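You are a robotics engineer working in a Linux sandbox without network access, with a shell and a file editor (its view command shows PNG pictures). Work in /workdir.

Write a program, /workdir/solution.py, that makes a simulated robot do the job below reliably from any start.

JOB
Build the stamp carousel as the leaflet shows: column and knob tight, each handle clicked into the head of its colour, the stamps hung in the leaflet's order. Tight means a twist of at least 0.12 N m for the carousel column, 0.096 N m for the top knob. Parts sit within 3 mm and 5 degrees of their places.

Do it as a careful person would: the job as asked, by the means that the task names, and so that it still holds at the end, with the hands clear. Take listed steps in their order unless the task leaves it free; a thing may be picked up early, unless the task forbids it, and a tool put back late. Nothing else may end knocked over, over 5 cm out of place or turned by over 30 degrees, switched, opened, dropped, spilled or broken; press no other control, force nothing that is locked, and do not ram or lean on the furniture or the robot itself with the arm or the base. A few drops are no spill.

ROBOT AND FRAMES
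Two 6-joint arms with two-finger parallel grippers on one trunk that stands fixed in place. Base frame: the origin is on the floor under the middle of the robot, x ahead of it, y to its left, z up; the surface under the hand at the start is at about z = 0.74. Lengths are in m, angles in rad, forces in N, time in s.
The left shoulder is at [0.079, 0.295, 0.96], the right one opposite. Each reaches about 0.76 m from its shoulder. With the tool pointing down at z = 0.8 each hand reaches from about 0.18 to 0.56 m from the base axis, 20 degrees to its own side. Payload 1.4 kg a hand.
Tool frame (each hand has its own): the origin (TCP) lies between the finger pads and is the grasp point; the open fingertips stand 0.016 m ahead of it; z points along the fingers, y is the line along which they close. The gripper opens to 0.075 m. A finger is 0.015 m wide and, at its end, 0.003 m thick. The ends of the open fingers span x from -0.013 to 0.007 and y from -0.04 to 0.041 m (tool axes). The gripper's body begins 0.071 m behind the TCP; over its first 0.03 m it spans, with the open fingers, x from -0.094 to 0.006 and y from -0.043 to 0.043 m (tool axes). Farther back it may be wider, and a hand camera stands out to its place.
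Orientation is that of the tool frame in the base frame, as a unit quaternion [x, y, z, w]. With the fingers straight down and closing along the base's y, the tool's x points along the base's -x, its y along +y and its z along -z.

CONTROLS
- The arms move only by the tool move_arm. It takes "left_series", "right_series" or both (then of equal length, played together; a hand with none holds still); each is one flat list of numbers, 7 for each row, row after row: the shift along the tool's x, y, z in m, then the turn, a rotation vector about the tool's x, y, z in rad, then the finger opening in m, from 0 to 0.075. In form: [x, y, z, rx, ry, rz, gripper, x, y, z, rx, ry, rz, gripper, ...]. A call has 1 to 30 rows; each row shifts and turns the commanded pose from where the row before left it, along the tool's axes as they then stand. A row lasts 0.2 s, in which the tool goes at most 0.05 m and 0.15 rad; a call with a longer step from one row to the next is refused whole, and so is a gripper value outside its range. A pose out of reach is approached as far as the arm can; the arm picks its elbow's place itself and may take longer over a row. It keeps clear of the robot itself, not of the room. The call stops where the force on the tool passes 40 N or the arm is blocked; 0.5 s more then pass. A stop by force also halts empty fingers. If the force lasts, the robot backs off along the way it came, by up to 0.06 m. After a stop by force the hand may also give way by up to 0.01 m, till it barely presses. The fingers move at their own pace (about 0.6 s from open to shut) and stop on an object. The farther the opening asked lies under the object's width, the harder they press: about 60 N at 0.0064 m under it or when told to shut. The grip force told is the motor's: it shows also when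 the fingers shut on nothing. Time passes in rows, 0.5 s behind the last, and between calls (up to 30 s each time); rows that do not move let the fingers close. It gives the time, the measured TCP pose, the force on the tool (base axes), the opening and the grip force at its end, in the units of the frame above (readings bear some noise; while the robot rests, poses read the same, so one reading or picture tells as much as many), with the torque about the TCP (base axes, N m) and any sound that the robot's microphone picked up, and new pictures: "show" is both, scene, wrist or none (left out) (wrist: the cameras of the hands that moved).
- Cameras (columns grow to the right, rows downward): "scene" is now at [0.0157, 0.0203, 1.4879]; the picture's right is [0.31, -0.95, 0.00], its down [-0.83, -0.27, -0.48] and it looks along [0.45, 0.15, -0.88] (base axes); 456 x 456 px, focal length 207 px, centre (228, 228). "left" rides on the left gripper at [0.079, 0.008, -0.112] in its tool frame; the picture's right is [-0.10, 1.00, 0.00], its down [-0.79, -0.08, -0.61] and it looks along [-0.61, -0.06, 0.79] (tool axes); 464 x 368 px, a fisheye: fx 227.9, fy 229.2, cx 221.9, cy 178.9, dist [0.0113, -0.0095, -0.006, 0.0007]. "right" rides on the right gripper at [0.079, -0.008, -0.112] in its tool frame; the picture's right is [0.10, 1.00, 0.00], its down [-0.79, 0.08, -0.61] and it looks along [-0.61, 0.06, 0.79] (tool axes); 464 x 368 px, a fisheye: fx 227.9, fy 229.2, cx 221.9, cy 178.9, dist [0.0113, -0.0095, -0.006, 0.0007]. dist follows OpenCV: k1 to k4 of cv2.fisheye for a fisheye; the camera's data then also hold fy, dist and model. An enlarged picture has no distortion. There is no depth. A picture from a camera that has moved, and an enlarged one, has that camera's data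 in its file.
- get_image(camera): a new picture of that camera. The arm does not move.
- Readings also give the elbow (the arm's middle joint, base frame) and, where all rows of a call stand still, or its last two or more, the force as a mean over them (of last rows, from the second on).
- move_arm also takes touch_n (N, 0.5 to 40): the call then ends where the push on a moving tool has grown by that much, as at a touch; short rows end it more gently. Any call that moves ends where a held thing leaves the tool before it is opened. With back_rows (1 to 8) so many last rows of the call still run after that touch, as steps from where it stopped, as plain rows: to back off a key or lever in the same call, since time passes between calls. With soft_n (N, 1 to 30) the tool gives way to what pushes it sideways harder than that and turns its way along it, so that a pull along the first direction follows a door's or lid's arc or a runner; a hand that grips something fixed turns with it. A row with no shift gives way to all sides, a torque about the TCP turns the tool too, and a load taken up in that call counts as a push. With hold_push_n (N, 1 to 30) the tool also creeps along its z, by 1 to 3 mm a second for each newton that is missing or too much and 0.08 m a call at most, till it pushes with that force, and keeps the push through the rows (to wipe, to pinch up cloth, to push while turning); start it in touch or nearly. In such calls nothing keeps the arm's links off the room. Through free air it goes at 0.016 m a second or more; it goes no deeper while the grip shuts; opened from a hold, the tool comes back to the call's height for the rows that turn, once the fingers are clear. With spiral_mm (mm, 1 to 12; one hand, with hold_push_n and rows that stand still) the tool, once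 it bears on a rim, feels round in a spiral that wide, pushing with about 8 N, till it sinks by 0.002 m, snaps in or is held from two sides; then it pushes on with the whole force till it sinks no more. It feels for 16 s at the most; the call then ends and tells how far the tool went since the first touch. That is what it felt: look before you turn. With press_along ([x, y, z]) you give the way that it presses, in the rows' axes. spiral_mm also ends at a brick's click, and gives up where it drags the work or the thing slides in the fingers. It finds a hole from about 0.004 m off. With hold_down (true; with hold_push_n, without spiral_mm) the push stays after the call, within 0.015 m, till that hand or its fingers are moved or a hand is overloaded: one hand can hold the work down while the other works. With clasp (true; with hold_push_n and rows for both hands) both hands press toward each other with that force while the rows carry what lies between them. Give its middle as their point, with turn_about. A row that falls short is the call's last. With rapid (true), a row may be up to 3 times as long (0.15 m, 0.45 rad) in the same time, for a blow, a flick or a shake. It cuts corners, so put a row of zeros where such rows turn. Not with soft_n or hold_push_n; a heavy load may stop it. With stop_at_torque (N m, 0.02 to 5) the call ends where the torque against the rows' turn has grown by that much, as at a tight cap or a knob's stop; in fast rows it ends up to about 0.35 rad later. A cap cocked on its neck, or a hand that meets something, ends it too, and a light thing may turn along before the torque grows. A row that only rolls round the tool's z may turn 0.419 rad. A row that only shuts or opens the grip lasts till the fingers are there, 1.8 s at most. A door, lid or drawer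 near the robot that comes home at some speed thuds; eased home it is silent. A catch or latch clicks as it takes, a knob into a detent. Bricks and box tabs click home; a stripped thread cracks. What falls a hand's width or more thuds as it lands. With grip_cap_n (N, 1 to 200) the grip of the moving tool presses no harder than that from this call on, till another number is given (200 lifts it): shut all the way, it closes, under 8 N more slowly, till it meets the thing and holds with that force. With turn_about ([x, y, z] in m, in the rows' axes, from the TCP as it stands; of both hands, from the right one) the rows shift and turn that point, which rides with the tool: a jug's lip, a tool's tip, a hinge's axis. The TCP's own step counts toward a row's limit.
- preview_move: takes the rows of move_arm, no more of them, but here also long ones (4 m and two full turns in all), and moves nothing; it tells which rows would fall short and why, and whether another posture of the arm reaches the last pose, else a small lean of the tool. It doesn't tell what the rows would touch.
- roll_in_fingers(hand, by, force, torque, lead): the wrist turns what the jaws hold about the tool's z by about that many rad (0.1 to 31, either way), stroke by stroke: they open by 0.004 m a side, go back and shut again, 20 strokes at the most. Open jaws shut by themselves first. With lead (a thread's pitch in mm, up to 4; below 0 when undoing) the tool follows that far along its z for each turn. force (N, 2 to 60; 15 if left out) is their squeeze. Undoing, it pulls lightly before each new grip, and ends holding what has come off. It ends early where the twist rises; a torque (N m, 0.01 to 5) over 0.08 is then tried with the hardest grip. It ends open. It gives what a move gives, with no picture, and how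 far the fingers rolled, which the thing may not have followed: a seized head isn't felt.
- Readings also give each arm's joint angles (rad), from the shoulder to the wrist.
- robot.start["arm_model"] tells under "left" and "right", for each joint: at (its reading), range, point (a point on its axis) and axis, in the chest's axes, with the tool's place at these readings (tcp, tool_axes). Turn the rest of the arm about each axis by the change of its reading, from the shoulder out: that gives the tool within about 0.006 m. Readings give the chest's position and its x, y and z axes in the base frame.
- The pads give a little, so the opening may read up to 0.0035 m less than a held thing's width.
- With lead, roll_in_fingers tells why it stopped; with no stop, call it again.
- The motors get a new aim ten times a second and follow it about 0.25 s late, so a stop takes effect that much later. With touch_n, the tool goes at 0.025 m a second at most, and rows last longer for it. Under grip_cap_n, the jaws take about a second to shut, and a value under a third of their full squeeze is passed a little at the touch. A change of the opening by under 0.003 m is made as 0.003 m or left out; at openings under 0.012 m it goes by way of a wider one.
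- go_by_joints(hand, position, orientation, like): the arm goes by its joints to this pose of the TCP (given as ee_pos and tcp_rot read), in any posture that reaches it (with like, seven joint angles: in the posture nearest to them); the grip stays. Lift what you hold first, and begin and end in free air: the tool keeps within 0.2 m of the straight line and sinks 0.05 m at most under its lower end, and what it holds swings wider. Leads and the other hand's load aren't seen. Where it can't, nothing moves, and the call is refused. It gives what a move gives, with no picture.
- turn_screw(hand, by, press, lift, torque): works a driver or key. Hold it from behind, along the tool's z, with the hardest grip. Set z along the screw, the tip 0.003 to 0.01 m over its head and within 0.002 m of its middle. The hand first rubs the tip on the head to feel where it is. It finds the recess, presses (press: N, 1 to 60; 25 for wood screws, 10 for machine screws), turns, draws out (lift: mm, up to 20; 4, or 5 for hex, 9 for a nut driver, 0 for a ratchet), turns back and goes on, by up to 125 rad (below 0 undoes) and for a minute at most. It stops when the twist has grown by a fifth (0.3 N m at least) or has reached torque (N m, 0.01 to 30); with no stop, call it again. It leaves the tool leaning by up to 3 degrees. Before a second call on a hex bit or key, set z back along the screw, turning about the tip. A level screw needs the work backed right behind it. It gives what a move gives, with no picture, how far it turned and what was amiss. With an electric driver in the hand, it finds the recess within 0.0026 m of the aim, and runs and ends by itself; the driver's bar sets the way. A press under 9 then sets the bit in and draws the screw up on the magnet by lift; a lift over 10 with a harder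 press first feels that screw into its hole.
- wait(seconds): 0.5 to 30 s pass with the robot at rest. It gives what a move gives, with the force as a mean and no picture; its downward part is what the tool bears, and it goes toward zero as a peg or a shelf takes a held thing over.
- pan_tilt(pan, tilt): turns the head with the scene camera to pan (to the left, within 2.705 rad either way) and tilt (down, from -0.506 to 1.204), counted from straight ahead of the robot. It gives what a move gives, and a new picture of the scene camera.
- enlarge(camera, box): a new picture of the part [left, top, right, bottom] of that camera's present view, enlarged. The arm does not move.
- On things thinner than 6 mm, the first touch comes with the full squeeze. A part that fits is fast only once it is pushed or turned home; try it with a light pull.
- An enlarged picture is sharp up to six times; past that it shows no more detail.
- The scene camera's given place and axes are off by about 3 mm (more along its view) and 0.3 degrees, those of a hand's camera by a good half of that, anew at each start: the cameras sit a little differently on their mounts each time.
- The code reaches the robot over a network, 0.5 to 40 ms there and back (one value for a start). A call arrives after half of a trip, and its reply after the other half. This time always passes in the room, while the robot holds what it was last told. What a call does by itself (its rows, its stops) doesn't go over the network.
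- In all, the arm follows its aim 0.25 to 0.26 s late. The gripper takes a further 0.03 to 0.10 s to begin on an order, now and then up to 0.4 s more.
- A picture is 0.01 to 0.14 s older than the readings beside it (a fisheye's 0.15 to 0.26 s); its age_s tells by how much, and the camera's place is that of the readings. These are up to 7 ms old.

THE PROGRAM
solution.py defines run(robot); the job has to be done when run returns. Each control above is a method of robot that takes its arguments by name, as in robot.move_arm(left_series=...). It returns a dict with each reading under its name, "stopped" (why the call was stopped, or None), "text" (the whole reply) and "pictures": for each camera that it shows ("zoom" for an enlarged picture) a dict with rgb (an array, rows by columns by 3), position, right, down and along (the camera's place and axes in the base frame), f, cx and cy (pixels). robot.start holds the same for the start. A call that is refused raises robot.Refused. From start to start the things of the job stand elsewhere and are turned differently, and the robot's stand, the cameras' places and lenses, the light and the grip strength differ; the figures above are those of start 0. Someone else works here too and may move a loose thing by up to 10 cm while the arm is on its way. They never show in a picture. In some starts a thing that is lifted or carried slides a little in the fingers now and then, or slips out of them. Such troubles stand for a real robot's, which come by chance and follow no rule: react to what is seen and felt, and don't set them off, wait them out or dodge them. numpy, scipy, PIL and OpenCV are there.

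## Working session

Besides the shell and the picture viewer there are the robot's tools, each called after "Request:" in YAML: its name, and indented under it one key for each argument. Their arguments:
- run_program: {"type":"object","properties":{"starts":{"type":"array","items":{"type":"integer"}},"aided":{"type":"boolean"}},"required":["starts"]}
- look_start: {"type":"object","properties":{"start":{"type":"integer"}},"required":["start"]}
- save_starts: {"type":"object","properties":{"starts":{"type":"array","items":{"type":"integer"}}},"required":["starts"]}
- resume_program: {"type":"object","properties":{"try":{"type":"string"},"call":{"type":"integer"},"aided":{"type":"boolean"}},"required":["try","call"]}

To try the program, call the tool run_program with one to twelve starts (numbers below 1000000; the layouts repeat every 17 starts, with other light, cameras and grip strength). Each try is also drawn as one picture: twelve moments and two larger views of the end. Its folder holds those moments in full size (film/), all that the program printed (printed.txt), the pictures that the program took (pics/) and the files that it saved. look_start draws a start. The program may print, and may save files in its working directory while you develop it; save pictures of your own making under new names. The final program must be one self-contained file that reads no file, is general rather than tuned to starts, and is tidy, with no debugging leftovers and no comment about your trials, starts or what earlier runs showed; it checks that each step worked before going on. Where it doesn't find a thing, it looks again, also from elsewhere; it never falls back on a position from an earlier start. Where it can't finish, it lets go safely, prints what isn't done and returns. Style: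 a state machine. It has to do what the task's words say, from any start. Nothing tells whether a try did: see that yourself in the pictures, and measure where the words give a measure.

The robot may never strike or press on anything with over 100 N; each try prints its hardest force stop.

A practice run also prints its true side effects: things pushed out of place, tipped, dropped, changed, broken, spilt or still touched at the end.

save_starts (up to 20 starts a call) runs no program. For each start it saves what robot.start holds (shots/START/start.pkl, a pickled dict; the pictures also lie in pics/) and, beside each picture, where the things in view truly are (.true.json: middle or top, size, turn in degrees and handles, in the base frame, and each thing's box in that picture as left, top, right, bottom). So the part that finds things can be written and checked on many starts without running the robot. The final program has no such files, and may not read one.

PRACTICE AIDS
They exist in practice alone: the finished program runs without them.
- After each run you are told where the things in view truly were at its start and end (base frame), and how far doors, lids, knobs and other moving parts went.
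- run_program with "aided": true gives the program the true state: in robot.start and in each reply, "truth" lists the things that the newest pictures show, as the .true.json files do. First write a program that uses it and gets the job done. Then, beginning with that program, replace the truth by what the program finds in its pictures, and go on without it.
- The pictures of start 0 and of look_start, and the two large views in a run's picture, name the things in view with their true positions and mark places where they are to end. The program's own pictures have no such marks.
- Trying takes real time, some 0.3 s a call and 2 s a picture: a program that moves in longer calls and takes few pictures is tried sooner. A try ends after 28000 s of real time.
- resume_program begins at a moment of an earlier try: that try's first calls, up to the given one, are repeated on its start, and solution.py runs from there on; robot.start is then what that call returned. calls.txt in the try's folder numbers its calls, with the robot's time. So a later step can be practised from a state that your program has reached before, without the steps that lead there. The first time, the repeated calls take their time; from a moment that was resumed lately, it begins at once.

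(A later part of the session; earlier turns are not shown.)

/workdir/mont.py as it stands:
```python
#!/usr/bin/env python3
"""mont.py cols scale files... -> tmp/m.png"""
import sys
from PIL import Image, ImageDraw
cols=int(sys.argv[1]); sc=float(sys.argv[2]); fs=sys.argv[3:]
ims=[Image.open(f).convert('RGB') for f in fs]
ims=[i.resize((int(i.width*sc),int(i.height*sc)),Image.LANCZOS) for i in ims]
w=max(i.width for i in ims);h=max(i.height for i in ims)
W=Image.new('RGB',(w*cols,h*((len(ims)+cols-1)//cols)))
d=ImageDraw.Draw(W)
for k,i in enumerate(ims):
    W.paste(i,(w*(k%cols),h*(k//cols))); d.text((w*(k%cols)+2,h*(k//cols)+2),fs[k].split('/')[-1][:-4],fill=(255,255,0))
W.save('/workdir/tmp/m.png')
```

View /workdir/tmp/m.png

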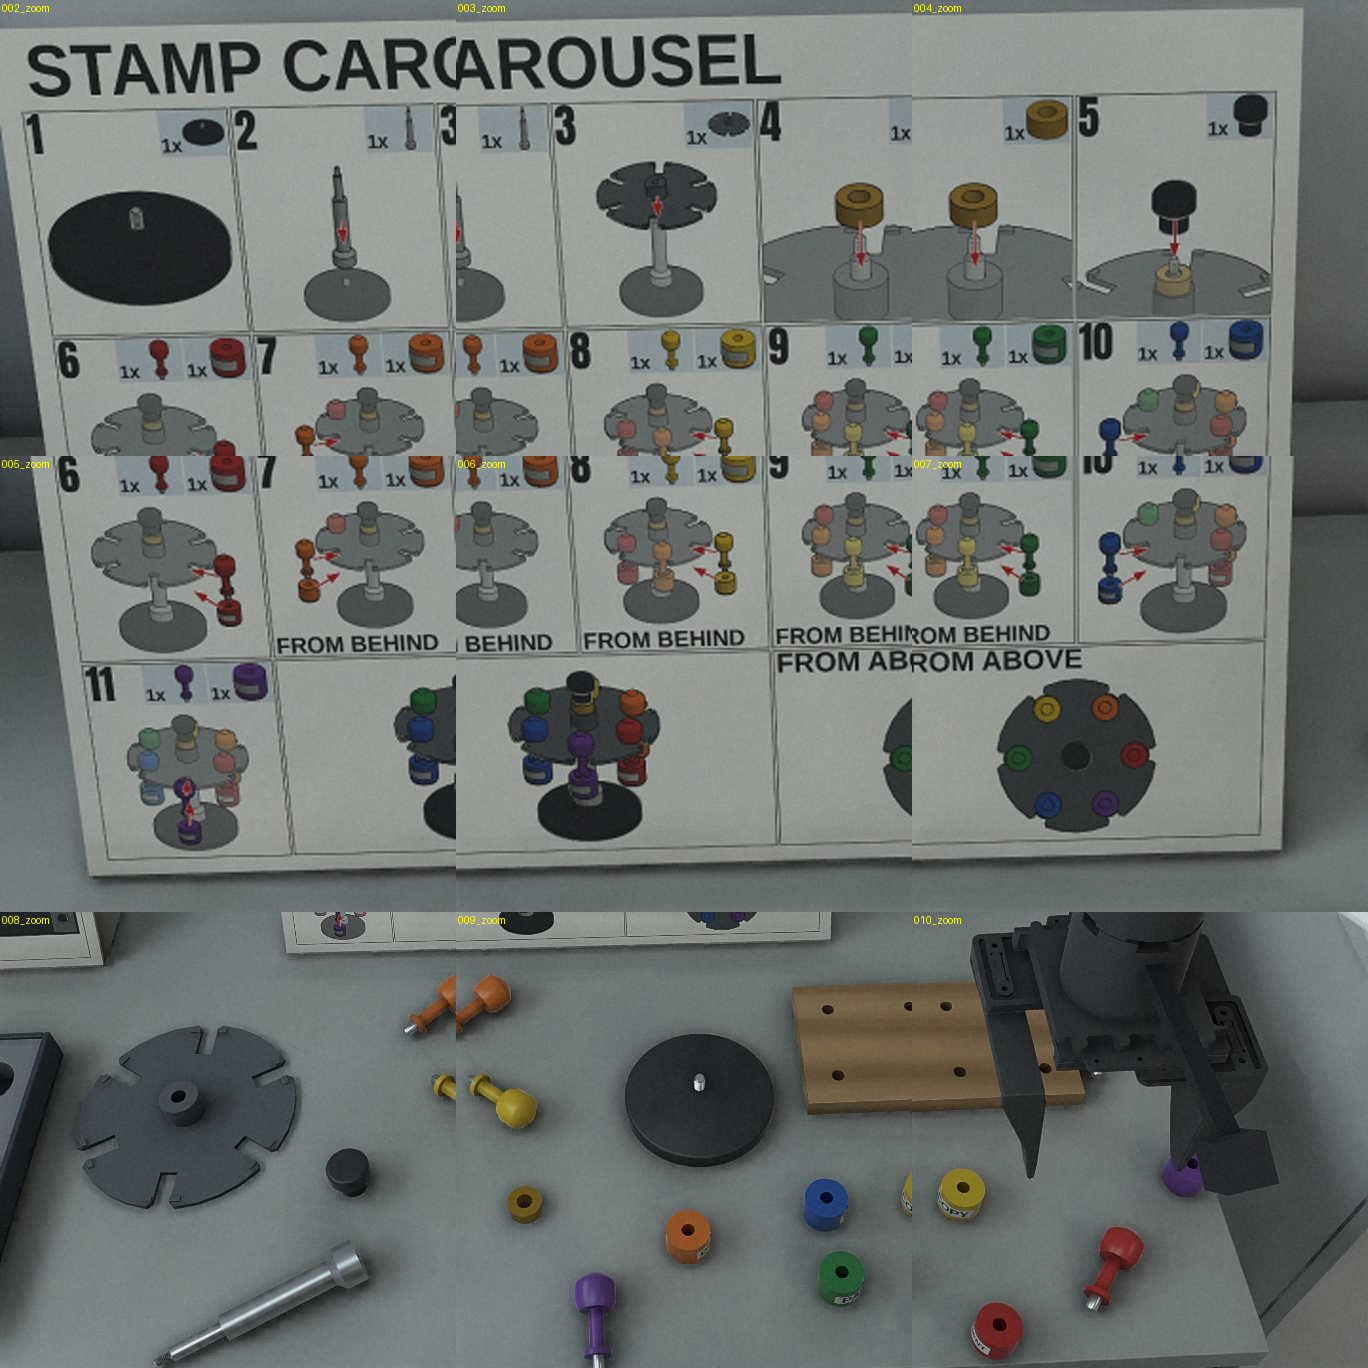

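View /workdir/runs/003_start1/pics/001_zoom.png

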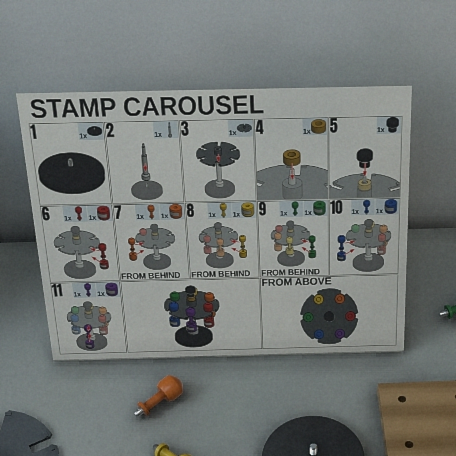

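```bash
cd /workdir
cat > solution.py <<'EOF'
import numpy as np, time, os, sys, pickle
def run(robot):
    print(os.getcwd(), os.listdir('.'), os.path.exists('/workdir/mont.py'), os.cpu_count())
    def mv(rows, **k):
        t=time.time()
        r=robot.move_arm(right_series=[x for row in rows for x in row], **k)
        print(np.round(np.sum(rows,0)[:6],4), r['right_ee_pos'], r['right_tcp_rot'], r['right_joint angles'], r['right_wrist_force'], r['clock'], round(time.time()-t,2))
        return r
    z=[0,0,0,0,0,0,.075]
    r=mv([z]); print(r['text']); print(r.keys())
    mv([z]*3)
    for ax in range(3):
        for sg in (1,1,1,1,1,1,-1,-1,-1,-1,-1,-1):
            a=list(z); a[ax]=0.001*sg
            mv([a])
    for ax in range(3):
        for sg in (1,-1):
            a=list(z); a[ax]=0.02*sg
            mv([a]*3)
    mv([z]*5)
    print(robot.wait(seconds=2)['text'])
    print(robot.preview_move(right_series=[-0.5,0,0,0,0,0,.075])['text'])
    r=robot.enlarge(camera='right', box=[180,130,257,191])
    print(r['text'], {k:(v.shape if k=='rgb' else v) for k,v in r['pictures']['zoom'].items()})
    r=robot.enlarge(camera='right', box=[20,100,120,200])
    print(r['text'], {k:(v.shape if k=='rgb' else v) for k,v in r['pictures']['zoom'].items()})
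    r=robot.get_image(camera='right')
    print(r['text'], {k:(v.shape if k=='rgb' else v) for k,v in r['pictures']['right'].items()})
EOF
```

```text
(no output)
```

Request:
run_program:
  starts: [1]

```text
start 1: the program ran to its end; ended at 40 s after 50 calls; force stops 0; side effects: none; picture: runs/004_start1/film.png
truly, at the start (base frame, m): carousel foot middle [0.51, -0.04, 0.757], turned 93.0 degrees; stamp wheel middle [0.518, 0.316, 0.752], turned 177.0 degrees; brass collar middle [0.428, 0.088, 0.745], turned 137.0 degrees; stamp head middle [0.318, -0.199, 0.752], turned 176.0 degrees; stamp head middle [0.393, -0.025, 0.752], turned -3.0 degrees; stamp head middle [0.417, -0.193, 0.752], turned -134.0 degrees; stamp head middle [0.358, -0.126, 0.752], turned -45.0 degrees; stamp head middle [0.413, -0.122, 0.752], turned 12.0 degrees; stamp head middle [0.428, -0.358, 0.752], turned 51.0 degrees; carousel column middle [0.355, 0.236, 0.751], turned -179.0 degrees; top knob middle [0.452, 0.186, 0.754], turned -18.0 degrees; stamp handle middle [0.357, -0.284, 0.752], turned -165.0 degrees; stamp handle middle [0.599, 0.133, 0.752], turned -155.0 degrees; stamp handle middle [0.515, 0.109, 0.752], turned -27.0 degrees; stamp handle middle [0.725, -0.24, 0.752], turned 107.0 degrees; stamp handle middle [0.547, -0.315, 0.752], turned -177.0 degrees
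truly, at the end (base frame, m): carousel foot middle [0.51, -0.04, 0.757], turned 93.0 degrees; stamp wheel middle [0.518, 0.316, 0.752], turned 177.0 degrees; brass collar middle [0.428, 0.088, 0.745], turned 137.0 degrees; stamp head middle [0.318, -0.199, 0.752], turned 176.0 degrees; stamp head middle [0.393, -0.025, 0.752], turned -3.0 degrees; stamp head middle [0.417, -0.193, 0.752], turned -134.0 degrees; stamp head middle [0.358, -0.126, 0.752], turned -45.0 degrees; stamp head middle [0.413, -0.122, 0.752], turned 12.0 degrees; stamp head middle [0.428, -0.358, 0.752], turned 51.0 degrees; carousel column middle [0.355, 0.236, 0.751], turned -179.0 degrees; top knob middle [0.452, 0.186, 0.754], turned -18.0 degrees; stamp handle middle [0.357, -0.284, 0.752], turned -165.0 degrees; stamp handle middle [0.599, 0.133, 0.752], turned -155.0 degrees; stamp handle middle [0.515, 0.109, 0.752], turned -27.0 degrees; stamp handle middle [0.725, -0.24, 0.752], turned 107.0 degrees; stamp handle middle [0.547, -0.315, 0.752], turned -177.0 degrees
, 0.002, -0.01] [0.265, 0.227, 0.0, 1.672, 1.26, 1.562, 0.278] [6.5, 2.6, 2.1] 33.5 0.6
[0.   0.   0.06 0.   0.   0.  ] [0.3279, -0.2139, 0.905] [0.0, 1.0, 0.004, 0.0] [0.265, 0.234, 0.0, 1.864, 1.04, 1.562, 0.265] [-0.1, 0.9, 1.9] 34.7 0.51
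[ 0.    0.   -0.06  0.    0.    0.  ] [0.3308, -0.213, 0.9488] [0.0, 1.0, 0.004, -0.003] [0.265, 0.216, 0.0, 1.709, 1.22, 1.562, 0.265] [-0.7, 0.2, -3.3] 35.8 0.51
[0. 0. 0. 0. 0. 0.] [0.3266, -0.2142, 0.9503] [0.0, 1.0, 0.002, -0.011] [0.265, 0.216, 0.0, 1.707, 1.239, 1.562, 0.265] [-1.3, 0.3, -4.5] 37.4 0.63
clock: 39.9
left_ee_pos: [0.2781, 0.4364, 0.98]
left_tcp_rot: [-0.005, 1.0, 0.001, -0.006]
left_wrist_force: [0.2, -0.1, 0.7]
left_mean force: [-0.01, -0.06, 0.09]
left_ft_torque: [-0.02, 0.0, -0.01]
left_opening: 0.0751
left_grasp_force: 0.1
left_joint angles: [-0.476, 0.098, 0.0, 1.726, 1.328, 1.578, -0.466]
left_elbow: [0.1008, 0.3209, 1.2232]
right_ee_pos: [0.3268, -0.2141, 0.9505]
right_tcp_rot: [0.0, 1.0, 0.002, -0.011]
right_wrist_force: [-0.4, 1.3, -3.7]
right_mean force: [-0.87, 0.63, -3.49]
right_ft_torque: [0.01, -0.07, -0.1]
right_opening: 0.0751
right_grasp_force: 0.0
right_joint angles: [0.265, 0.216, 0.0, 1.707, 1.239, 1.562, 0.265]
right_elbow: [0.1339, -0.28, 1.218]
chest position: [0.0001, 0.0002, 0.96]
chest axes: [[1.0, 0.0, 0.0], [0.0, 1.0, 0.0], [0.0, 0.0, 1.0]]
head pan, tilt: [-0.051, 0.909]
right hand would fall short: row 1 (row 1: joint 4 at its end (1 is at the shoulder); short by 0.368 m and 0.0 rad; no clear posture reaches the last pose from here)
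5.88 times; it has an f, cx and cy of its own {'position': array([ 0.25  , -0.2222,  1.0649]), 'right': array([-0.098 ,  0.9952,  0.0054]), 'down': array([0.7993, 0.0755, 0.5961]), 'along': array([ 0.5929,  0.0627, -0.8029]), 'f': 1340.2, 'cx': 252.8, 'cy': 342.6, 'age_s': 0.223, 'rgb': (464, 464, 3)}
2.46 times; it has an f, cx and cy of its own {'position': array([ 0.25  , -0.2222,  1.0649]), 'right': array([-0.098 ,  0.9952,  0.0054]), 'down': array([0.7993, 0.0755, 0.5961]), 'along': array([ 0.5929,  0.0628, -0.8029]), 'f': 559.9, 'cx': 732.4, 'cy': 338.3, 'age_s': 0.207, 'rgb': (464, 464, 3)}
taken {'position': array([ 0.25  , -0.2222,  1.0649]), 'right': array([-0.098 ,  0.9952,  0.0054]), 'down': array([0.7992, 0.0755, 0.5962]), 'along': array([ 0.5929,  0.0628, -0.8029]), 'f': 227.9, 'cx': 221.9, 'cy': 178.9, 'fy': 229.2, 'dist': array([ 0.0113, -0.0095, -0.006 ,  0.0007]), 'model': 'fisheye', 'age_s': 0.224, 'rgb': (368, 464, 3)}
```

```bash
cd /workdir; cat $(ls -d runs/* | tail -1)/printed.txt | sed 's/  */ /g' | cut -c1-420
```

```text
/workdir/runs/004_start1 ['.link', 'solution.py', 'printed.txt', 'pics'] True 2
[0. 0. 0. 0. 0. 0.] [0.3298, -0.2162, 0.9583] [-0.003, 1.0, 0.004, 0.0] [0.257, 0.202, 0.0, 1.688, 1.248, 1.562, 0.251] [0.6, -0.2, 0.4] 0.8 0.36
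clock: 0.8
left_ee_pos: [0.2781, 0.4364, 0.98]
left_tcp_rot: [-0.005, 1.0, 0.001, -0.006]
left_wrist_force: [0.5, 0.5, 0.3]
left_mean force: [0.37, -0.26, 0.0]
left_ft_torque: [-0.01, -0.01, 0.02]
left_opening: 0.0751
left_grasp_force: 0.1
left_joint angles: [-0.476, 0.098, 0.0, 1.726, 1.328, 1.578, -0.466]
left_elbow: [0.1008, 0.3209, 1.2232]
right_ee_pos: [0.3298, -0.2162, 0.9583]
right_tcp_rot: [-0.003, 1.0, 0.004, 0.0]
right_wrist_force: [0.6, -0.2, 0.4]
right_mean force: [0.03, 0.01, -0.25]
right_ft_torque: [0.02, -0.02, 0.01]
right_opening: 0.0751
right_grasp_force: 0.0
right_joint angles: [0.257, 0.202, 0.0, 1.688, 1.248, 1.562, 0.251]
right_elbow: [0.1311, -0.281, 1.2191]
right joints allow a turn about the tool's z of: [1.745, -2.443]
chest position: [0.0001, 0.0002, 0.96]
chest axes: [[1.0, 0.0, 0.0], [0.0, 1.0, 0.0], [0.0, 0.0, 1.0]]
head pan, tilt: [-0.051, 0.909]
dict_keys(['stopped', 'text', 'clock', 'left_ee_pos', 'left_tcp_rot', 'left_wrist_force', 'left_mean force', 'left_ft_torque', 'left_opening', 'left_grasp_force', 'left_joint angles', 'left_elbow', 'right_ee_pos', 'right_tcp_rot', 'right_wrist_force', 'right_mean force', 'right_ft_torque', 'right_opening', 'right_grasp_force', 'right_joint angles', 'right_elbow', "right joints allow a turn about the tool's z of", 'ch
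[0. 0. 0. 0. 0. 0.] [0.3298, -0.2162, 0.9583] [-0.003, 1.0, 0.004, 0.0] [0.257, 0.202, 0.0, 1.688, 1.248, 1.562, 0.251] [-0.2, -0.3, -0.2] 1.9 0.48
[0.001 0. 0. 0. 0. 0. ] [0.3298, -0.2161, 0.9583] [-0.003, 1.0, 0.004, 0.0] [0.257, 0.202, 0.0, 1.688, 1.248, 1.562, 0.253] [2.1, -0.4, 1.1] 2.7 0.33
[0.001 0. 0. 0. 0. 0. ] [0.3297, -0.2159, 0.9584] [-0.003, 1.0, 0.004, 0.0] [0.258, 0.202, 0.0, 1.688, 1.248, 1.562, 0.253] [3.3, 1.6, 2.3] 3.4 0.33
[0.001 0. 0. 0. 0. 0. ] [0.3294, -0.2162, 0.9582] [-0.003, 1.0, 0.004, 0.0] [0.257, 0.202, 0.0, 1.689, 1.25, 1.562, 0.253] [5.7, 0.7, 1.6] 4.2 0.32
[0.001 0. 0. 0. 0. 0. ] [0.3279, -0.2163, 0.9569] [-0.003, 1.0, 0.003, -0.004] [0.258, 0.202, 0.0, 1.695, 1.25, 1.562, 0.253] [5.8, -1.3, 1.8] 4.9 0.32
[0.001 0. 0. 0. 0. 0. ] [0.3275, -0.2163, 0.9566] [-0.003, 1.0, 0.004, -0.005] [0.258, 0.201, 0.0, 1.698, 1.25, 1.562, 0.253] [7.1, 0.6, 1.3] 5.7 0.33
[0.001 0. 0. 0. 0. 0. ] [0.3265, -0.2164, 0.956] [-0.003, 1.0, 0.003, -0.006] [0.258, 0.201, 0.0, 1.7, 1.25, 1.562, 0.253] [7.3, 0.7, 2.2] 6.4 0.45
[-0.001 0. 0. 0. 0. 0. ] [0.3264, -0.2163, 0.9559] [-0.003, 1.0, 0.003, -0.006] [0.26, 0.201, 0.0, 1.702, 1.25, 1.562, 0.253] [5.0, 0.0, 1.8] 7.2 0.33
[-0.001 0. 0. 0. 0. 0. ] [0.3264, -0.2166, 0.9558] [-0.003, 1.0, 0.003, -0.006] [0.258, 0.201, 0.0, 1.702, 1.25, 1.562, 0.253] [3.1, 1.3, -0.7] 7.9 0.34
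[-0.001 0. 0. 0. 0. 0. ] [0.3265, -0.2165, 0.9557] [-0.003, 1.0, 0.003, -0.006] [0.258, 0.201, 0.0, 1.702, 1.25, 1.562, 0.253] [1.2, 0.1, -0.1] 8.7 0.35
[-0.001 0. 0. 0. 0. 0. ] [0.3265, -0.2165, 0.9557] [-0.003, 1.0, 0.003, -0.006] [0.258, 0.201, 0.0, 1.702, 1.25, 1.562, 0.253] [1.8, 1.1, -0.2] 9.4 0.34
[-0.001 0. 0. 0. 0. 0. ] [0.3265, -0.2167, 0.9556] [-0.003, 1.0, 0.003, -0.006] [0.258, 0.202, 0.0, 1.702, 1.248, 1.562, 0.253] [-2.6, -1.2, -1.7] 10.2 0.33
[-0.001 0. 0. 0. 0. 0. ] [0.3266, -0.2167, 0.9556] [-0.003, 1.0, 0.003, -0.006] [0.258, 0.202, 0.0, 1.702, 1.248, 1.562, 0.253] [-2.1, -0.4, -1.1] 10.9 0.35
[0. 0.001 0. 0. 0. 0. ] [0.3265, -0.2165, 0.9556] [-0.003, 1.0, 0.003, -0.006] [0.258, 0.202, 0.0, 1.702, 1.248, 1.562, 0.253] [-4.1, -2.1, -2.9] 11.7 0.41
[0. 0.001 0. 0. 0. 0. ] [0.3267, -0.2161, 0.9558] [-0.003, 1.0, 0.003, -0.006] [0.26, 0.202, 0.0, 1.7, 1.248, 1.562, 0.253] [-2.3, -2.4, -2.4] 12.4 0.33
[0. 0.001 0. 0. 0. 0. ] [0.3266, -0.216, 0.9558] [-0.003, 1.0, 0.003, -0.006] [0.26, 0.202, 0.0, 1.7, 1.25, 1.562, 0.253] [-4.0, -2.0, -2.8] 13.2 0.33
[0. 0.001 0. 0. 0. 0. ] [0.3266, -0.2157, 0.9558] [-0.003, 1.0, 0.003, -0.006] [0.262, 0.202, 0.0, 1.7, 1.25, 1.562, 0.255] [-4.1, -2.1, -3.9] 13.9 0.33
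[0. 0.001 0. 0. 0. 0. ] [0.3262, -0.2144, 0.9558] [-0.004, 1.0, 0.003, -0.005] [0.265, 0.202, 0.0, 1.7, 1.248, 1.562, 0.258] [-4.4, -2.7, -1.7] 14.7 0.34
[0. 0.001 0. 0. 0. 0. ] [0.3271, -0.2134, 0.957] [-0.004, 1.0, 0.004, -0.004] [0.267, 0.202, 0.0, 1.695, 1.25, 1.562, 0.26] [-4.9, -2.3, -3.2] 15.4 0.34
[ 0. -0.001 0. 0. 0. 0. ] [0.328, -0.2132, 0.9574] [-0.003, 1.0, 0.004, -0.002] [0.269, 0.202, 0.0, 1.693, 1.248, 1.562, 0.26] [-2.4, -1.5, -2.1] 16.2 0.33
[ 0. -0.001 0. 0. 0. 0. ] [0.328, -0.2132, 0.9574] [-0.003, 1.0, 0.004, -0.002] [0.269, 0.202, 0.0, 1.693, 1.248, 1.562, 0.26] [-2.7, -1.7, -1.2] 16.9 0.4
[ 0. -0.001 0. 0. 0. 0. ] [0.3282, -0.2136, 0.9574] [-0.003, 1.0, 0.004, -0.002] [0.265, 0.202, 0.0, 1.693, 1.248, 1.562, 0.26] [-1.3, -0.4, -1.9] 17.7 0.34
[ 0. -0.001 0. 0. 0. 0. ] [0.3284, -0.2138, 0.9575] [-0.003, 1.0, 0.004, -0.002] [0.265, 0.202, 0.0, 1.693, 1.248, 1.562, 0.26] [0.2, -0.4, 0.3] 18.4 0.33
[ 0. -0.001 0. 0. 0. 0. ] [0.3284, -0.2139, 0.9575] [-0.003, 1.0, 0.004, -0.002] [0.264, 0.202, 0.0, 1.693, 1.248, 1.562, 0.26] [-1.0, 0.1, -0.3] 19.2 0.33
[ 0. -0.001 0. 0. 0. 0. ] [0.3285, -0.215, 0.9577] [-0.002, 1.0, 0.004, -0.002] [0.262, 0.202, 0.0, 1.693, 1.248, 1.562, 0.258] [-0.5, 1.5, -0.6] 19.9 0.34
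[0. 0. 0.001 0. 0. 0. ] [0.3286, -0.2149, 0.9576] [-0.002, 1.0, 0.004, -0.002] [0.262, 0.202, 0.0, 1.693, 1.248, 1.562, 0.258] [0.6, 0.8, 0.1] 20.7 0.33
[0. 0. 0.001 0. 0. 0. ] [0.3288, -0.2149, 0.9575] [-0.002, 1.0, 0.004, -0.001] [0.262, 0.202, 0.0, 1.693, 1.248, 1.562, 0.258] [0.2, 1.0, 1.0] 21.4 0.33
[0. 0. 0.001 0. 0. 0. ] [0.3289, -0.2149, 0.9574] [-0.002, 1.0, 0.004, -0.001] [0.262, 0.202, 0.0, 1.693, 1.246, 1.562, 0.258] [1.1, 1.2, 1.1] 22.2 0.4
[0. 0. 0.001 0. 0. 0. ] [0.3295, -0.2148, 0.9573] [-0.002, 1.0, 0.004, 0.0] [0.262, 0.202, 0.0, 1.693, 1.244, 1.562, 0.258] [0.8, 1.3, 1.7] 22.9 0.33
[0. 0. 0.001 0. 0. 0. ] [0.3304, -0.2142, 0.9569] [-0.002, 1.0, 0.005, 0.003] [0.262, 0.202, 0.0, 1.693, 1.239, 1.562, 0.258] [2.7, 1.1, 3.0] 23.7 0.32
[0. 0. 0.001 0. 0. 0. ] [0.3305, -0.2142, 0.9569] [-0.002, 1.0, 0.005, 0.003] [0.262, 0.202, 0.0, 1.693, 1.239, 1.562, 0.258] [2.6, 1.2, 2.3] 24.4 0.33
[ 0. 0. -0.001 0. 0. 0. ] [0.3304, -0.2144, 0.9568] [-0.002, 1.0, 0.005, 0.003] [0.262, 0.202, 0.0, 1.695, 1.239, 1.562, 0.258] [1.5, 1.5, 2.6] 25.2 0.33
[ 0. 0. -0.001 0. 0. 0. ] [0.3304, -0.2143, 0.9568] [-0.002, 1.0, 0.005, 0.003] [0.262, 0.202, 0.0, 1.695, 1.239, 1.562, 0.258] [2.8, 0.3, 2.2] 25.9 0.33
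[ 0. 0. -0.001 0. 0. 0. ] [0.3302, -0.2143, 0.9568] [-0.002, 1.0, 0.005, 0.002] [0.262, 0.202, 0.0, 1.695, 1.239, 1.562, 0.258] [1.3, 1.1, 1.3] 26.7 0.36
[ 0. 0. -0.001 0. 0. 0. ] [0.3301, -0.2145, 0.9569] [-0.002, 1.0, 0.005, 0.002] [0.262, 0.202, 0.0, 1.695, 1.241, 1.562, 0.258] [1.6, 2.2, 0.3] 27.4 0.43
[ 0. 0. -0.001 0. 0. 0. ] [0.33, -0.2146, 0.9567] [-0.002, 1.0, 0.005, 0.001] [0.262, 0.202, 0.0, 1.695, 1.241, 1.562, 0.258] [-1.1, 0.3, -0.4] 28.2 0.37
[ 0. 0. -0.001 0. 0. 0. ] [0.3299, -0.2147, 0.9568] [-0.002, 1.0, 0.005, 0.001] [0.262, 0.202, 0.0, 1.693, 1.243, 1.562, 0.258] [-1.2, -0.5, -2.5] 28.9 0.36
[0.06 0. 0. 0. 0. 0. ] [0.2707, -0.2171, 0.9586] [-0.005, 1.0, 0.003, -0.008] [0.311, 0.002, 0.0, 1.913, 1.243, 1.562, 0.298] [5.2, -0.3, 2.3] 30.1 0.52
[-0.06 0. 0. 0. 0. 0. ] [0.3293, -0.2125, 0.9576] [0.0, 1.0, 0.006, 0.007] [0.269, 0.19, 0.0, 1.703, 1.23, 1.562, 0.269] [-6.1, -0.6, -3.0] 31.2 0.51
[0. 0.06 0. 0. 0. 0. ] [0.3301, -0.156, 0.9599] [-0.012, 1.0, 0.009, 0.006] [0.428, 0.267, 0.0, 1.599, 1.257, 1.56, 0.405] [-5.7, -3.4, -2.6] 32.4 0.51
[ 0. -0.06 0. 0. 0. 0. ] [0.3304, -0.2123, 0.9557] [0.006, 1.0, 0.002, -0.01] [0.265, 0.227, 0.0, 1.672, 1.26, 1.562, 0.278] [6.5, 2.6, 2.1] 33.5 0.6
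[0. 0. 0.06 0. 0. 0. ] [0.3279, -0.2139, 0.905] [0.0, 1.0, 0.004, 0.0] [0.265, 0.234, 0.0, 1.864, 1.04, 1.562, 0.265] [-0.1, 0.9, 1.9] 34.7 0.51
[ 0. 0. -0.06 0. 0. 0. ] [0.3308, -0.213, 0.9488] [0.0, 1.0, 0.004, -0.003] [0.265, 0.216, 0.0, 1.709, 1.22, 1.562, 0.265] [-0.7, 0.2, -3.3] 35.8 0.51
[0. 0. 0. 0. 0. 0.] [0.3266, -0.2142, 0.9503] [0.0, 1.0, 0.002, -0.011] [0.265, 0.216, 0.0, 1.707, 1.239, 1.562, 0.265] [-1.3, 0.3, -4.5] 37.4 0.63
clock: 39.9
left_ee_pos: [0.2781, 0.4364, 0.98]
left_tcp_rot: [-0.005, 1.0, 0.001, -0.006]
left_wrist_force: [0.2, -0.1, 0.7]
left_mean force: [-0.01, -0.06, 0.09]
left_ft_torque: [-0.02, 0.0, -0.01]
left_opening: 0.0751
left_grasp_force: 0.1
left_joint angles: [-0.476, 0.098, 0.0, 1.726, 1.328, 1.578, -0.466]
left_elbow: [0.1008, 0.3209, 1.2232]
right_ee_pos: [0.3268, -0.2141, 0.9505]
right_tcp_rot: [0.0, 1.0, 0.002, -0.011]
right_wrist_force: [-0.4, 1.3, -3.7]
right_mean force: [-0.87, 0.63, -3.49]
right_ft_torque: [0.01, -0.07, -0.1]
right_opening: 0.0751
right_grasp_force: 0.0
right_joint angles: [0.265, 0.216, 0.0, 1.707, 1.239, 1.562, 0.265]
right_elbow: [0.1339, -0.28, 1.218]
chest position: [0.0001, 0.0002, 0.96]
chest axes: [[1.0, 0.0, 0.0], [0.0, 1.0, 0.0], [0.0, 0.0, 1.0]]
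head pan, tilt: [-0.051, 0.909]
right hand would fall short: row 1 (row 1: joint 4 at its end (1 is at the shoulder); short by 0.368 m and 0.0 rad; no clear posture reaches the last pose from here)
5.88 times; it has an f, cx and cy of its own {'position': array([ 0.25 , -0.2222, 1.0649]), 'right': array([-0.098 , 0.9952, 0.0054]), 'down': array([0.7993, 0.0755, 0.5961]), 'along': array([ 0.5929, 0.0627, -0.8029]), 'f': 1340.2, 'cx': 252.8, 'cy': 342.6, 'age_s': 0.223, 'rgb': (464, 464, 3)}
2.46 times; it has an f, cx and cy of its own {'position': array([ 0.25 , -0.2222, 1.0649]), 'right': array([-0.098 , 0.9952, 0.0054]), 'down': array([0.7993, 0.0755, 0.5961]), 'along': array([ 0.5929, 0.0628, -0.8029]), 'f': 559.9, 'cx': 732.4, 'cy': 338.3, 'age_s': 0.207, 'rgb': (464, 464, 3)}
taken {'position': array([ 0.25 , -0.2222, 1.0649]), 'right': array([-0.098 , 0.9952, 0.0054]), 'down': array([0.7992, 0.0755, 0.5962]), 'along': array([ 0.5929, 0.0628, -0.8029]), 'f': 227.9, 'cx': 221.9, 'cy': 178.9, 'fy': 229.2, 'dist': array([ 0.0113, -0.0095, -0.006 , 0.0007]), 'model': 'fisheye', 'age_s': 0.224, 'rgb': (368, 464, 3)}
```

```bash
mkdir -p /workdir/dev; cd /workdir/dev; cat > kin0.py <<'EOF'
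import numpy as np, pickle
from scipy.spatial.transform import Rotation as Rot
def rv(v): return Rot.from_rotvec(v).as_matrix()
def poe(m,q):
    T=np.eye(4)
    for i in (0,1,3,4,5,6):
        a=np.array(m['axis'][i]);a=a/np.linalg.norm(a);p=np.array(m['point'][i])
        R=rv(a*(q[i]-m['at'][i]));E=np.eye(4);E[:3,:3]=R;E[:3,3]=p-R@p;T=T@E
    H=np.eye(4);H[:3,:3]=np.array(m['tool_axes']).T;H[:3,3]=m['tcp']
    return T,T@H
if __name__=='__main__':
  np.set_printoptions(precision=4,suppress=True,linewidth=150)
  for s in (0,1,6,9):
    d=pickle.load(open(f'/workdir/shots/{s}/start.pkl','rb'))
    for side in ('left','right'):
        m=d['arm_model'][side]
        q0=[0,0,0,np.pi/2,np.pi/2,np.pi/2,0]
        pts=[]
        for i in (0,1,3,4,5,6):
            q=list(m['at']);q[:i]=q0[:i]
            T,_=poe(m,q); pts.append(np.r_[T[:3,:3]@m['point'][i]+T[:3,3],T[:3,:3]@m['axis'][i]])
        if s==0: print(np.array(pts))
        print(s,side,poe(m,q0)[1][:3].ravel(), d['chest axes'][0])
    print({k:d['pictures']['left'][k] for k in ('f','fy','cx','cy','dist')}, d['pictures']['scene']['rgb'].shape)
    for side in ('left','right'):
        R=Rot.from_quat(d[side+'_tcp_rot']).as_matrix();c=d['pictures'][side]
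        print(R.T@(c['position']-np.array(d[side+'_ee_pos'])),R.T@c['right'],R.T@c['along'])
EOF
python3 kin0.py
```

```text
[[ 0.06    0.3    -0.0409  0.      0.     -1.    ]
 [ 0.08    0.3     0.     -0.      1.      0.    ]
 [ 0.08    0.3     0.264  -0.      1.      0.    ]
 [ 0.325   0.2999  0.324  -0.      1.     -0.    ]
 [ 0.3645  0.3     0.25    1.      0.      0.0001]
 [ 0.325   0.3     0.2147 -0.     -0.0001  1.    ]]
0 left [-1.     -0.      0.      0.2809 -0.      1.      0.0001  0.3    -0.      0.0001 -1.      0.0837] [1.0, 0.0, 0.0]
[[ 0.06   -0.3    -0.0409  0.      0.      1.    ]
 [ 0.08   -0.3     0.      0.      1.      0.    ]
 [ 0.08   -0.2999  0.264   0.      1.     -0.    ]
 [ 0.325  -0.3     0.324   0.      1.      0.    ]
 [ 0.3645 -0.3     0.2499 -1.      0.      0.0001]
 [ 0.325  -0.3     0.2147 -0.0002  0.0001 -1.    ]]
0 right [-1.      0.     -0.0002  0.281   0.      1.      0.0001 -0.3     0.0002  0.0001 -1.      0.0837] [1.0, 0.0, 0.0]
{'f': 227.9, 'fy': 229.2, 'cx': 221.9, 'cy': 178.9, 'dist': array([ 0.0113, -0.0095, -0.006 ,  0.0007])} (456, 456, 3)
[ 0.0797  0.0066 -0.1129] [-0.0942  0.9956 -0.0003] [-0.6092 -0.0575  0.7909]
[ 0.079  -0.0074 -0.113 ] [ 0.0985  0.9951 -0.0006] [-0.6095  0.0608  0.7904]
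1 left [-1.     -0.0002 -0.0001  0.281  -0.0002  1.     -0.0001  0.3     0.0002 -0.0001 -1.      0.0837] [1.0, 0.0, 0.0]
1 right [-1.     -0.0002 -0.0002  0.281  -0.0002  1.     -0.0001 -0.3     0.0001 -0.0001 -1.      0.0837] [1.0, 0.0, 0.0]
{'f': 227.9, 'fy': 229.2, 'cx': 221.9, 'cy': 178.9, 'dist': array([ 0.0113, -0.0095, -0.006 ,  0.0007])} (456, 456, 3)
[ 0.0793  0.0067 -0.1125] [-0.0964  0.9953 -0.    ] [-0.61   -0.059   0.7901]
[ 0.0788 -0.0076 -0.1126] [ 0.0971  0.9953 -0.0004] [-0.6096  0.0598  0.7904]
6 left [-1.      0.0001  0.0001  0.281   0.0001  1.      0.0001  0.3    -0.0001  0.     -1.      0.0837] [1.0, 0.0, 0.0]
6 right [-1.     -0.     -0.      0.2809  0.      1.     -0.     -0.3    -0.     -0.0001 -1.      0.0838] [1.0, 0.0, 0.0]
{'f': 227.9, 'fy': 229.2, 'cx': 221.9, 'cy': 178.9, 'dist': array([ 0.0113, -0.0095, -0.006 ,  0.0007])} (456, 456, 3)
[ 0.0781  0.0066 -0.1126] [-0.0962  0.9954 -0.0011] [-0.6102 -0.0581  0.7902]
[ 0.0785 -0.0081 -0.1127] [0.097  0.9953 0.0009] [-0.6099  0.0586  0.7902]
9 left [-1.      0.0001 -0.      0.281   0.      1.      0.0001  0.3     0.0001  0.0001 -1.      0.0837] [1.0, 0.0, 0.0]
9 right [-1.      0.0001 -0.0001  0.281  -0.      1.      0.0001 -0.3     0.      0.0001 -1.      0.0837] [1.0, 0.0, 0.0]
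{'f': 227.9, 'fy': 229.2, 'cx': 221.9, 'cy': 178.9, 'dist': array([ 0.0113, -0.0095, -0.006 ,  0.0007])} (456, 456, 3)
[ 0.0791  0.0086 -0.1127] [-0.0977  0.9951  0.0011] [-0.609  -0.0606  0.7908]
[ 0.0787 -0.0075 -0.1128] [ 0.0968  0.9953 -0.0001] [-0.6088  0.0594  0.7911]
```

```bash
cd /workdir/dev; cat > kin.py <<'EOF'
import numpy as np
from scipy.spatial.transform import Rotation as Rot

BASE = {'left': np.array([0.06, 0.3, 0.96]), 'right': np.array([0.06, -0.3, 0.96])}
UPPER, FORE, FORE_BEND = 0.264, np.hypot(0.245, 0.06), np.arctan2(0.06, 0.245)
WRIST, HAND = 0.074, np.array([0.044, 0.0, 0.1663])
LIMITS = {'left': np.array([[-3.019, 2.583], [-1.536, 2.059], [0.035, 3.054], [-1.536, 1.536], [-1.536, 1.536], [-2.059, 2.059]]),
          'right': np.array([[-2.583, 3.019], [-1.536, 2.059], [0.035, 3.054], [-1.536, 1.536], [-1.536, 1.536], [-2.059, 2.059]])}
UP = np.array([0., 0., 1.])

def unit(v):
    v = np.asarray(v, float)
    return v / max(np.linalg.norm(v), 1e-12)

def rot(v):
    return Rot.from_rotvec(v).as_matrix()

def rotvec(R):
    return Rot.from_matrix(R).as_rotvec()

def pose(R, p):
    T = np.eye(4)
    T[:3, :3], T[:3, 3] = R, p
    return T

def inv(T):
    return pose(T[:3, :3].T, -T[:3, :3].T @ T[:3, 3])

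def chain(side, a):
    c, s = np.cos(a[0]), np.sin(a[0])
    out, n = np.array([c, s, 0.]), np.array([-s, c, 0.])
    def ray(t):
        return np.sin(t) * out + np.cos(t) * UP
    shoulder = BASE[side] + 0.02 * out
    elbow = shoulder + UPPER * ray(a[1])
    wrist = elbow + FORE * ray(a[1] + a[2] - FORE_BEND)
    pitch = a[1] + a[2] + a[3]
    u, k = ray(pitch), ray(pitch - np.pi / 2)
    centre = wrist + WRIST * u
    z = np.cos(a[4]) * u + np.sin(a[4]) * n
    y0 = np.cos(a[4]) * n - np.sin(a[4]) * u
    x = -np.cos(a[5]) * k - np.sin(a[5]) * y0
    R = np.column_stack([x, np.cross(z, x), z])
    return pose(R, centre + R @ HAND), np.array([BASE[side], shoulder, elbow, wrist, centre, centre]), np.array([UP, n, n, n, k, -z])

def fk(side, a):
    return chain(side, a)[0]

def jacobian(side, a, point=None):
    T, pts, axes = chain(side, a)
    p = T[:3, 3] if point is None else point
    return np.vstack([np.cross(axes, p - pts).T, axes.T])

def ik(side, T):
    R = T[:3, :3]
    d = T[:3, 3] - R @ HAND - BASE[side]
    a1 = np.arctan2(d[1], d[0])
    out, n = np.array([np.cos(a1), np.sin(a1), 0.]), np.array([-np.sin(a1), np.cos(a1), 0.])
    z = R[:, 2]
    a5 = np.arcsin(np.clip(z @ n, -1, 1))
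    pitch = np.arctan2(z @ out, z[2]) % (2 * np.pi)
    r, h = d @ out - 0.02 - WRIST * np.sin(pitch), d[2] - WRIST * np.cos(pitch)
    cosine = (r * r + h * h - UPPER ** 2 - FORE ** 2) / (2 * UPPER * FORE)
    if abs(cosine) > 1:
        return None
    bend = np.arccos(cosine)
    a2 = np.arctan2(r, h) - np.arctan2(FORE * np.sin(bend), UPPER + FORE * cosine)
    a3 = bend + FORE_BEND
    u = np.sin(pitch) * out + np.cos(pitch) * UP
    k = -np.cos(pitch) * out + np.sin(pitch) * UP
    y0 = np.cos(a5) * n - np.sin(a5) * u
    return np.array([a1, a2, a3, pitch - a2 - a3, a5, np.arctan2(-R[:, 0] @ y0, -R[:, 0] @ k)])

def own_joints(side, q):
    s = 1 if side == 'right' else -1
    return np.array([s * q[0], q[1], q[3], q[4], -s * (q[5] - np.pi / 2), -s * q[6]])

def robot_joints(side, a):
    s = 1 if side == 'right' else -1
    return [s * a[0], a[1], 0.0, a[2], a[3], np.pi / 2 - s * a[4], -s * a[5]]

def read_joints(side, r):
    a0 = own_joints(side, r[side + '_joint angles'])
    T, pts, axes = chain(side, a0)
    J = jacobian(side, a0)
    Je = np.zeros((3, 6))
    Je[:, :2] = np.cross(axes[:2], pts[2] - pts[:2]).T
    A = np.vstack([J[:3] / 1e-4, J[3:] / 7e-4, Je / 1e-4, np.eye(6) / 7e-4])
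    b = np.r_[(r[side + '_ee_pos'] - T[:3, 3]) / 1e-4,
              rotvec(Rot.from_quat(r[side + '_tcp_rot']).as_matrix() @ T[:3, :3].T) / 7e-4,
              (r[side + '_elbow'] - pts[2]) / 1e-4, np.zeros(6)]
    return a0 + np.linalg.lstsq(A, b, rcond=None)[0]
EOF
cat > t.py <<'EOF'
from kin import *
import pickle, kin0
np.set_printoptions(precision=4,suppress=True,linewidth=150)
d=pickle.load(open('/workdir/shots/0/start.pkl','rb'))
rng=np.random.default_rng(0)
for side in ('left','right'):
    for k in range(3):
        a=np.array([0,.3,1.5,.8,0,0])+rng.uniform(-.6,.6,6)
        T=fk(side,a);T2=kin0.poe(d['arm_model'][side],robot_joints(side,a))[1];T2[2,3]+=.96
        J=jacobian(side,a);e=np.eye(6)*1e-6
        Jn=np.array([np.r_[fk(side,a+x)[:3,3]-T[:3,3],rotvec(fk(side,a+x)[:3,:3]@T[:3,:3].T)]/1e-6 for x in e]).T
        print(np.abs(T-T2).max(), np.abs(ik(side,T)-a).max(), np.abs(J-Jn).max())
for side in ('left','right'):
  L=[]
  for s in range(17):
    d=pickle.load(open(f'/workdir/shots/{s}/start.pkl','rb'))
    a=read_joints(side,d);T=fk(side,a);c=d['pictures'][side];R=T[:3,:3]
    L.append(np.r_[R.T@(c['position']-T[:3,3]),R.T@c['right'],R.T@c['along'],T[:3,3]-d[side+'_ee_pos'],a-own_joints(side,d['arm_model'][side]['at'])])
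  print(np.mean(L,0),np.std(L,0))
EOF
python3 t.py
cat > ../solution.py <<'EOF'
import sys; sys.path.insert(0,'/workdir/dev')
from kin import *
import pickle, time
def run(robot):
    side='right'; log=[]
    rng=np.random.default_rng(1)
    a=read_joints(side,robot.start); cmd=fk(side,a)
    def go(path,tag):
        nonlocal cmd
        rows=[]
        for x in path:
            T=fk(side,x); D=inv(cmd)@T; rows+=list(D[:3,3])+list(rotvec(D[:3,:3]))+[.075]; cmd=T
        r=robot.move_arm(right_series=rows)
        log.append((tag,np.array(path),read_joints(side,r),r)); return r
    for a0 in ([0.3,0.3,1.6,1.1,0,0],[0.3,0.8,1.2,0.8,0.3,0.8]):
        a0=np.array(a0); T=fk(side,a0)
        r=robot.go_by_joints(hand=side,position=list(T[:3,3]),orientation=list(Rot.from_matrix(T[:3,:3]).as_quat()),like=robot_joints(side,a0))
        print(r['clock'],r['stopped'],T[:3,3],read_joints(side,r)-a0)
        cmd=T; log.append(('gbj',a0[None],read_joints(side,r),r))
        go([a0],'still')
        for k in range(12): go([a0+0.004*(k+1)],'up')
        for k in range(24): go([a0+0.048-0.004*(k+1)],'down')
        for k in range(3): go([a0-0.048],'still')
        x=a0
        for k in range(25):
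            x=a0+rng.uniform(-.035,.035,6)
            go([x,x],'rand')
        for k in range(6):
            x=a0+rng.uniform(-.02,.02,6)
            amp=np.array([.02,.02,.02,.04,.04,.03])
            go([x+amp*(1-i/12)*(-1)**(i//2) for i in range(12)]+[x],'dither')
        for k in range(4):
            x=a0+rng.uniform(-.01,.01,6); T=fk(side,x)
            r=robot.go_by_joints(hand=side,position=list(T[:3,3]),orientation=list(Rot.from_matrix(T[:3,:3]).as_quat()),like=robot_joints(side,x))
            cmd=T; log.append(('gbj',x[None],read_joints(side,r),r))
    pickle.dump(log,open('log.pkl','wb'))
EOF
```

```text
0.00010617784486588455 6.661338147750939e-16 2.511885355827026e-07
6.855479977174728e-05 6.661338147750939e-16 1.4438551959594648e-07
8.882982796598604e-05 4.440892098500626e-16 1.98945698741404e-07
0.00019185508288888098 6.661338147750939e-16 2.5229293748596504e-07
0.0001724220700597412 8.881784197001252e-16 1.4916500047645886e-07
0.00016957402391126752 1.942890293094024e-16 2.05855989171555e-07
[ 0.079   0.0076 -0.1127 -0.0975  0.9952  0.0002 -0.6094 -0.0598  0.7906  0.     -0.     -0.      0.      0.0004 -0.0001  0.0001  0.0001 -0.0001] [0.0008 0.0008 0.0002 0.001  0.0001 0.0008 0.0006 0.0008 0.0005 0.0001 0.0001 0.0001 0.0003 0.0005 0.0005 0.0003 0.0003 0.0005]
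[ 0.079  -0.0077 -0.1127  0.0974  0.9953  0.     -0.6094  0.0596  0.7906  0.     -0.     -0.      0.      0.0001  0.      0.0003 -0.      0.    ] [0.0003 0.0002 0.0003 0.0009 0.0001 0.0009 0.0005 0.0008 0.0004 0.0001 0.0001 0.0001 0.0004 0.0006 0.0004 0.0004 0.0004 0.0004]
```

Request:
run_program:
  starts: [1]

```text
start 1: the program crashed; ended at 31 s after 42 calls; force stops 0; side effects: none; picture: runs/005_start1/film.png
truly, at the start (base frame, m): carousel foot middle [0.51, -0.04, 0.757], turned 93.0 degrees; stamp wheel middle [0.518, 0.316, 0.752], turned 177.0 degrees; brass collar middle [0.428, 0.088, 0.745], turned 137.0 degrees; stamp head middle [0.318, -0.199, 0.752], turned 176.0 degrees; stamp head middle [0.393, -0.025, 0.752], turned -3.0 degrees; stamp head middle [0.417, -0.193, 0.752], turned -134.0 degrees; stamp head middle [0.358, -0.126, 0.752], turned -45.0 degrees; stamp head middle [0.413, -0.122, 0.752], turned 12.0 degrees; stamp head middle [0.428, -0.358, 0.752], turned 51.0 degrees; carousel column middle [0.355, 0.236, 0.751], turned -179.0 degrees; top knob middle [0.452, 0.186, 0.754], turned -18.0 degrees; stamp handle middle [0.357, -0.284, 0.752], turned -165.0 degrees; stamp handle middle [0.599, 0.133, 0.752], turned -155.0 degrees; stamp handle middle [0.515, 0.109, 0.752], turned -27.0 degrees; stamp handle middle [0.725, -0.24, 0.752], turned 107.0 degrees; stamp handle middle [0.547, -0.315, 0.752], turned -177.0 degrees
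truly, at the end (base frame, m): carousel foot middle [0.51, -0.04, 0.757], turned 93.0 degrees; stamp wheel middle [0.518, 0.316, 0.752], turned 177.0 degrees; brass collar middle [0.428, 0.088, 0.745], turned 137.0 degrees; stamp head middle [0.318, -0.199, 0.752], turned 176.0 degrees; stamp head middle [0.393, -0.025, 0.752], turned -3.0 degrees; stamp head middle [0.417, -0.193, 0.752], turned -134.0 degrees; stamp head middle [0.358, -0.126, 0.752], turned -45.0 degrees; stamp head middle [0.413, -0.122, 0.752], turned 12.0 degrees; stamp head middle [0.428, -0.358, 0.752], turned 51.0 degrees; carousel column middle [0.355, 0.236, 0.751], turned -179.0 degrees; top knob middle [0.452, 0.186, 0.754], turned -18.0 degrees; stamp handle middle [0.357, -0.284, 0.752], turned -165.0 degrees; stamp handle middle [0.599, 0.133, 0.752], turned -155.0 degrees; stamp handle middle [0.515, 0.109, 0.752], turned -27.0 degrees; stamp handle middle [0.725, -0.24, 0.752], turned 107.0 degrees; stamp handle middle [0.547, -0.315, 0.752], turned -177.0 degrees
0.8 None [ 0.38444154 -0.19963847  0.94567642] [-0.00489905 -0.0112107   0.01605628  0.02220377  0.00569279 -0.04306607]
Traceback (most recent call last):
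  File "solution.py", line 27, in run
    go([x,x],'rand')
    ~~^^^^^^^^^^^^^^
  File "solution.py", line 13, in go
    r=robot.move_arm(right_series=rows)
Refused: row 1 steps farther than a row can; nothing moved
```

```bash
cd /workdir; sed -i 's/r=robot.move_arm(right_series=rows)/r=robot.move_arm(right_series=rows,rapid=(tag in ("dither",) or np.abs(np.reshape(rows,(-1,7))[:,:3]).max()>.028 or np.abs(np.reshape(rows,(-1,7))[:,3:6]).max()>.085))/' solution.py
```

```text
(no output)
```

Request:
run_program:
  starts: [1]

```text
start 1: the program ran to its end; ended at 155 s after 152 calls; force stops 0; side effects: none; picture: runs/006_start1/film.png
truly, at the start (base frame, m): carousel foot middle [0.51, -0.04, 0.757], turned 93.0 degrees; stamp wheel middle [0.518, 0.316, 0.752], turned 177.0 degrees; brass collar middle [0.428, 0.088, 0.745], turned 137.0 degrees; stamp head middle [0.318, -0.199, 0.752], turned 176.0 degrees; stamp head middle [0.393, -0.025, 0.752], turned -3.0 degrees; stamp head middle [0.417, -0.193, 0.752], turned -134.0 degrees; stamp head middle [0.358, -0.126, 0.752], turned -45.0 degrees; stamp head middle [0.413, -0.122, 0.752], turned 12.0 degrees; stamp head middle [0.428, -0.358, 0.752], turned 51.0 degrees; carousel column middle [0.355, 0.236, 0.751], turned -179.0 degrees; top knob middle [0.452, 0.186, 0.754], turned -18.0 degrees; stamp handle middle [0.357, -0.284, 0.752], turned -165.0 degrees; stamp handle middle [0.599, 0.133, 0.752], turned -155.0 degrees; stamp handle middle [0.515, 0.109, 0.752], turned -27.0 degrees; stamp handle middle [0.725, -0.24, 0.752], turned 107.0 degrees; stamp handle middle [0.547, -0.315, 0.752], turned -177.0 degrees
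truly, at the end (base frame, m): carousel foot middle [0.51, -0.04, 0.757], turned 93.0 degrees; stamp wheel middle [0.518, 0.316, 0.752], turned 177.0 degrees; brass collar middle [0.428, 0.088, 0.745], turned 137.0 degrees; stamp head middle [0.318, -0.199, 0.752], turned 176.0 degrees; stamp head middle [0.393, -0.025, 0.752], turned -3.0 degrees; stamp head middle [0.417, -0.193, 0.752], turned -134.0 degrees; stamp head middle [0.358, -0.126, 0.752], turned -45.0 degrees; stamp head middle [0.413, -0.122, 0.752], turned 12.0 degrees; stamp head middle [0.428, -0.358, 0.752], turned 51.0 degrees; carousel column middle [0.355, 0.236, 0.751], turned -179.0 degrees; top knob middle [0.452, 0.186, 0.754], turned -18.0 degrees; stamp handle middle [0.357, -0.284, 0.752], turned -165.0 degrees; stamp handle middle [0.599, 0.133, 0.752], turned -155.0 degrees; stamp handle middle [0.515, 0.109, 0.752], turned -27.0 degrees; stamp handle middle [0.725, -0.24, 0.752], turned 107.0 degrees; stamp handle middle [0.547, -0.315, 0.752], turned -177.0 degrees
0.8 None [ 0.38444154 -0.19963847  0.94567642] [-0.00489905 -0.0112107   0.01605628  0.02220377  0.00569279 -0.04306607]
78.2 None [ 0.54101605 -0.13132535  0.85805695] [-0.00036203 -0.00712214  0.03426076  0.01883456 -0.02595436 -0.06628834]
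```

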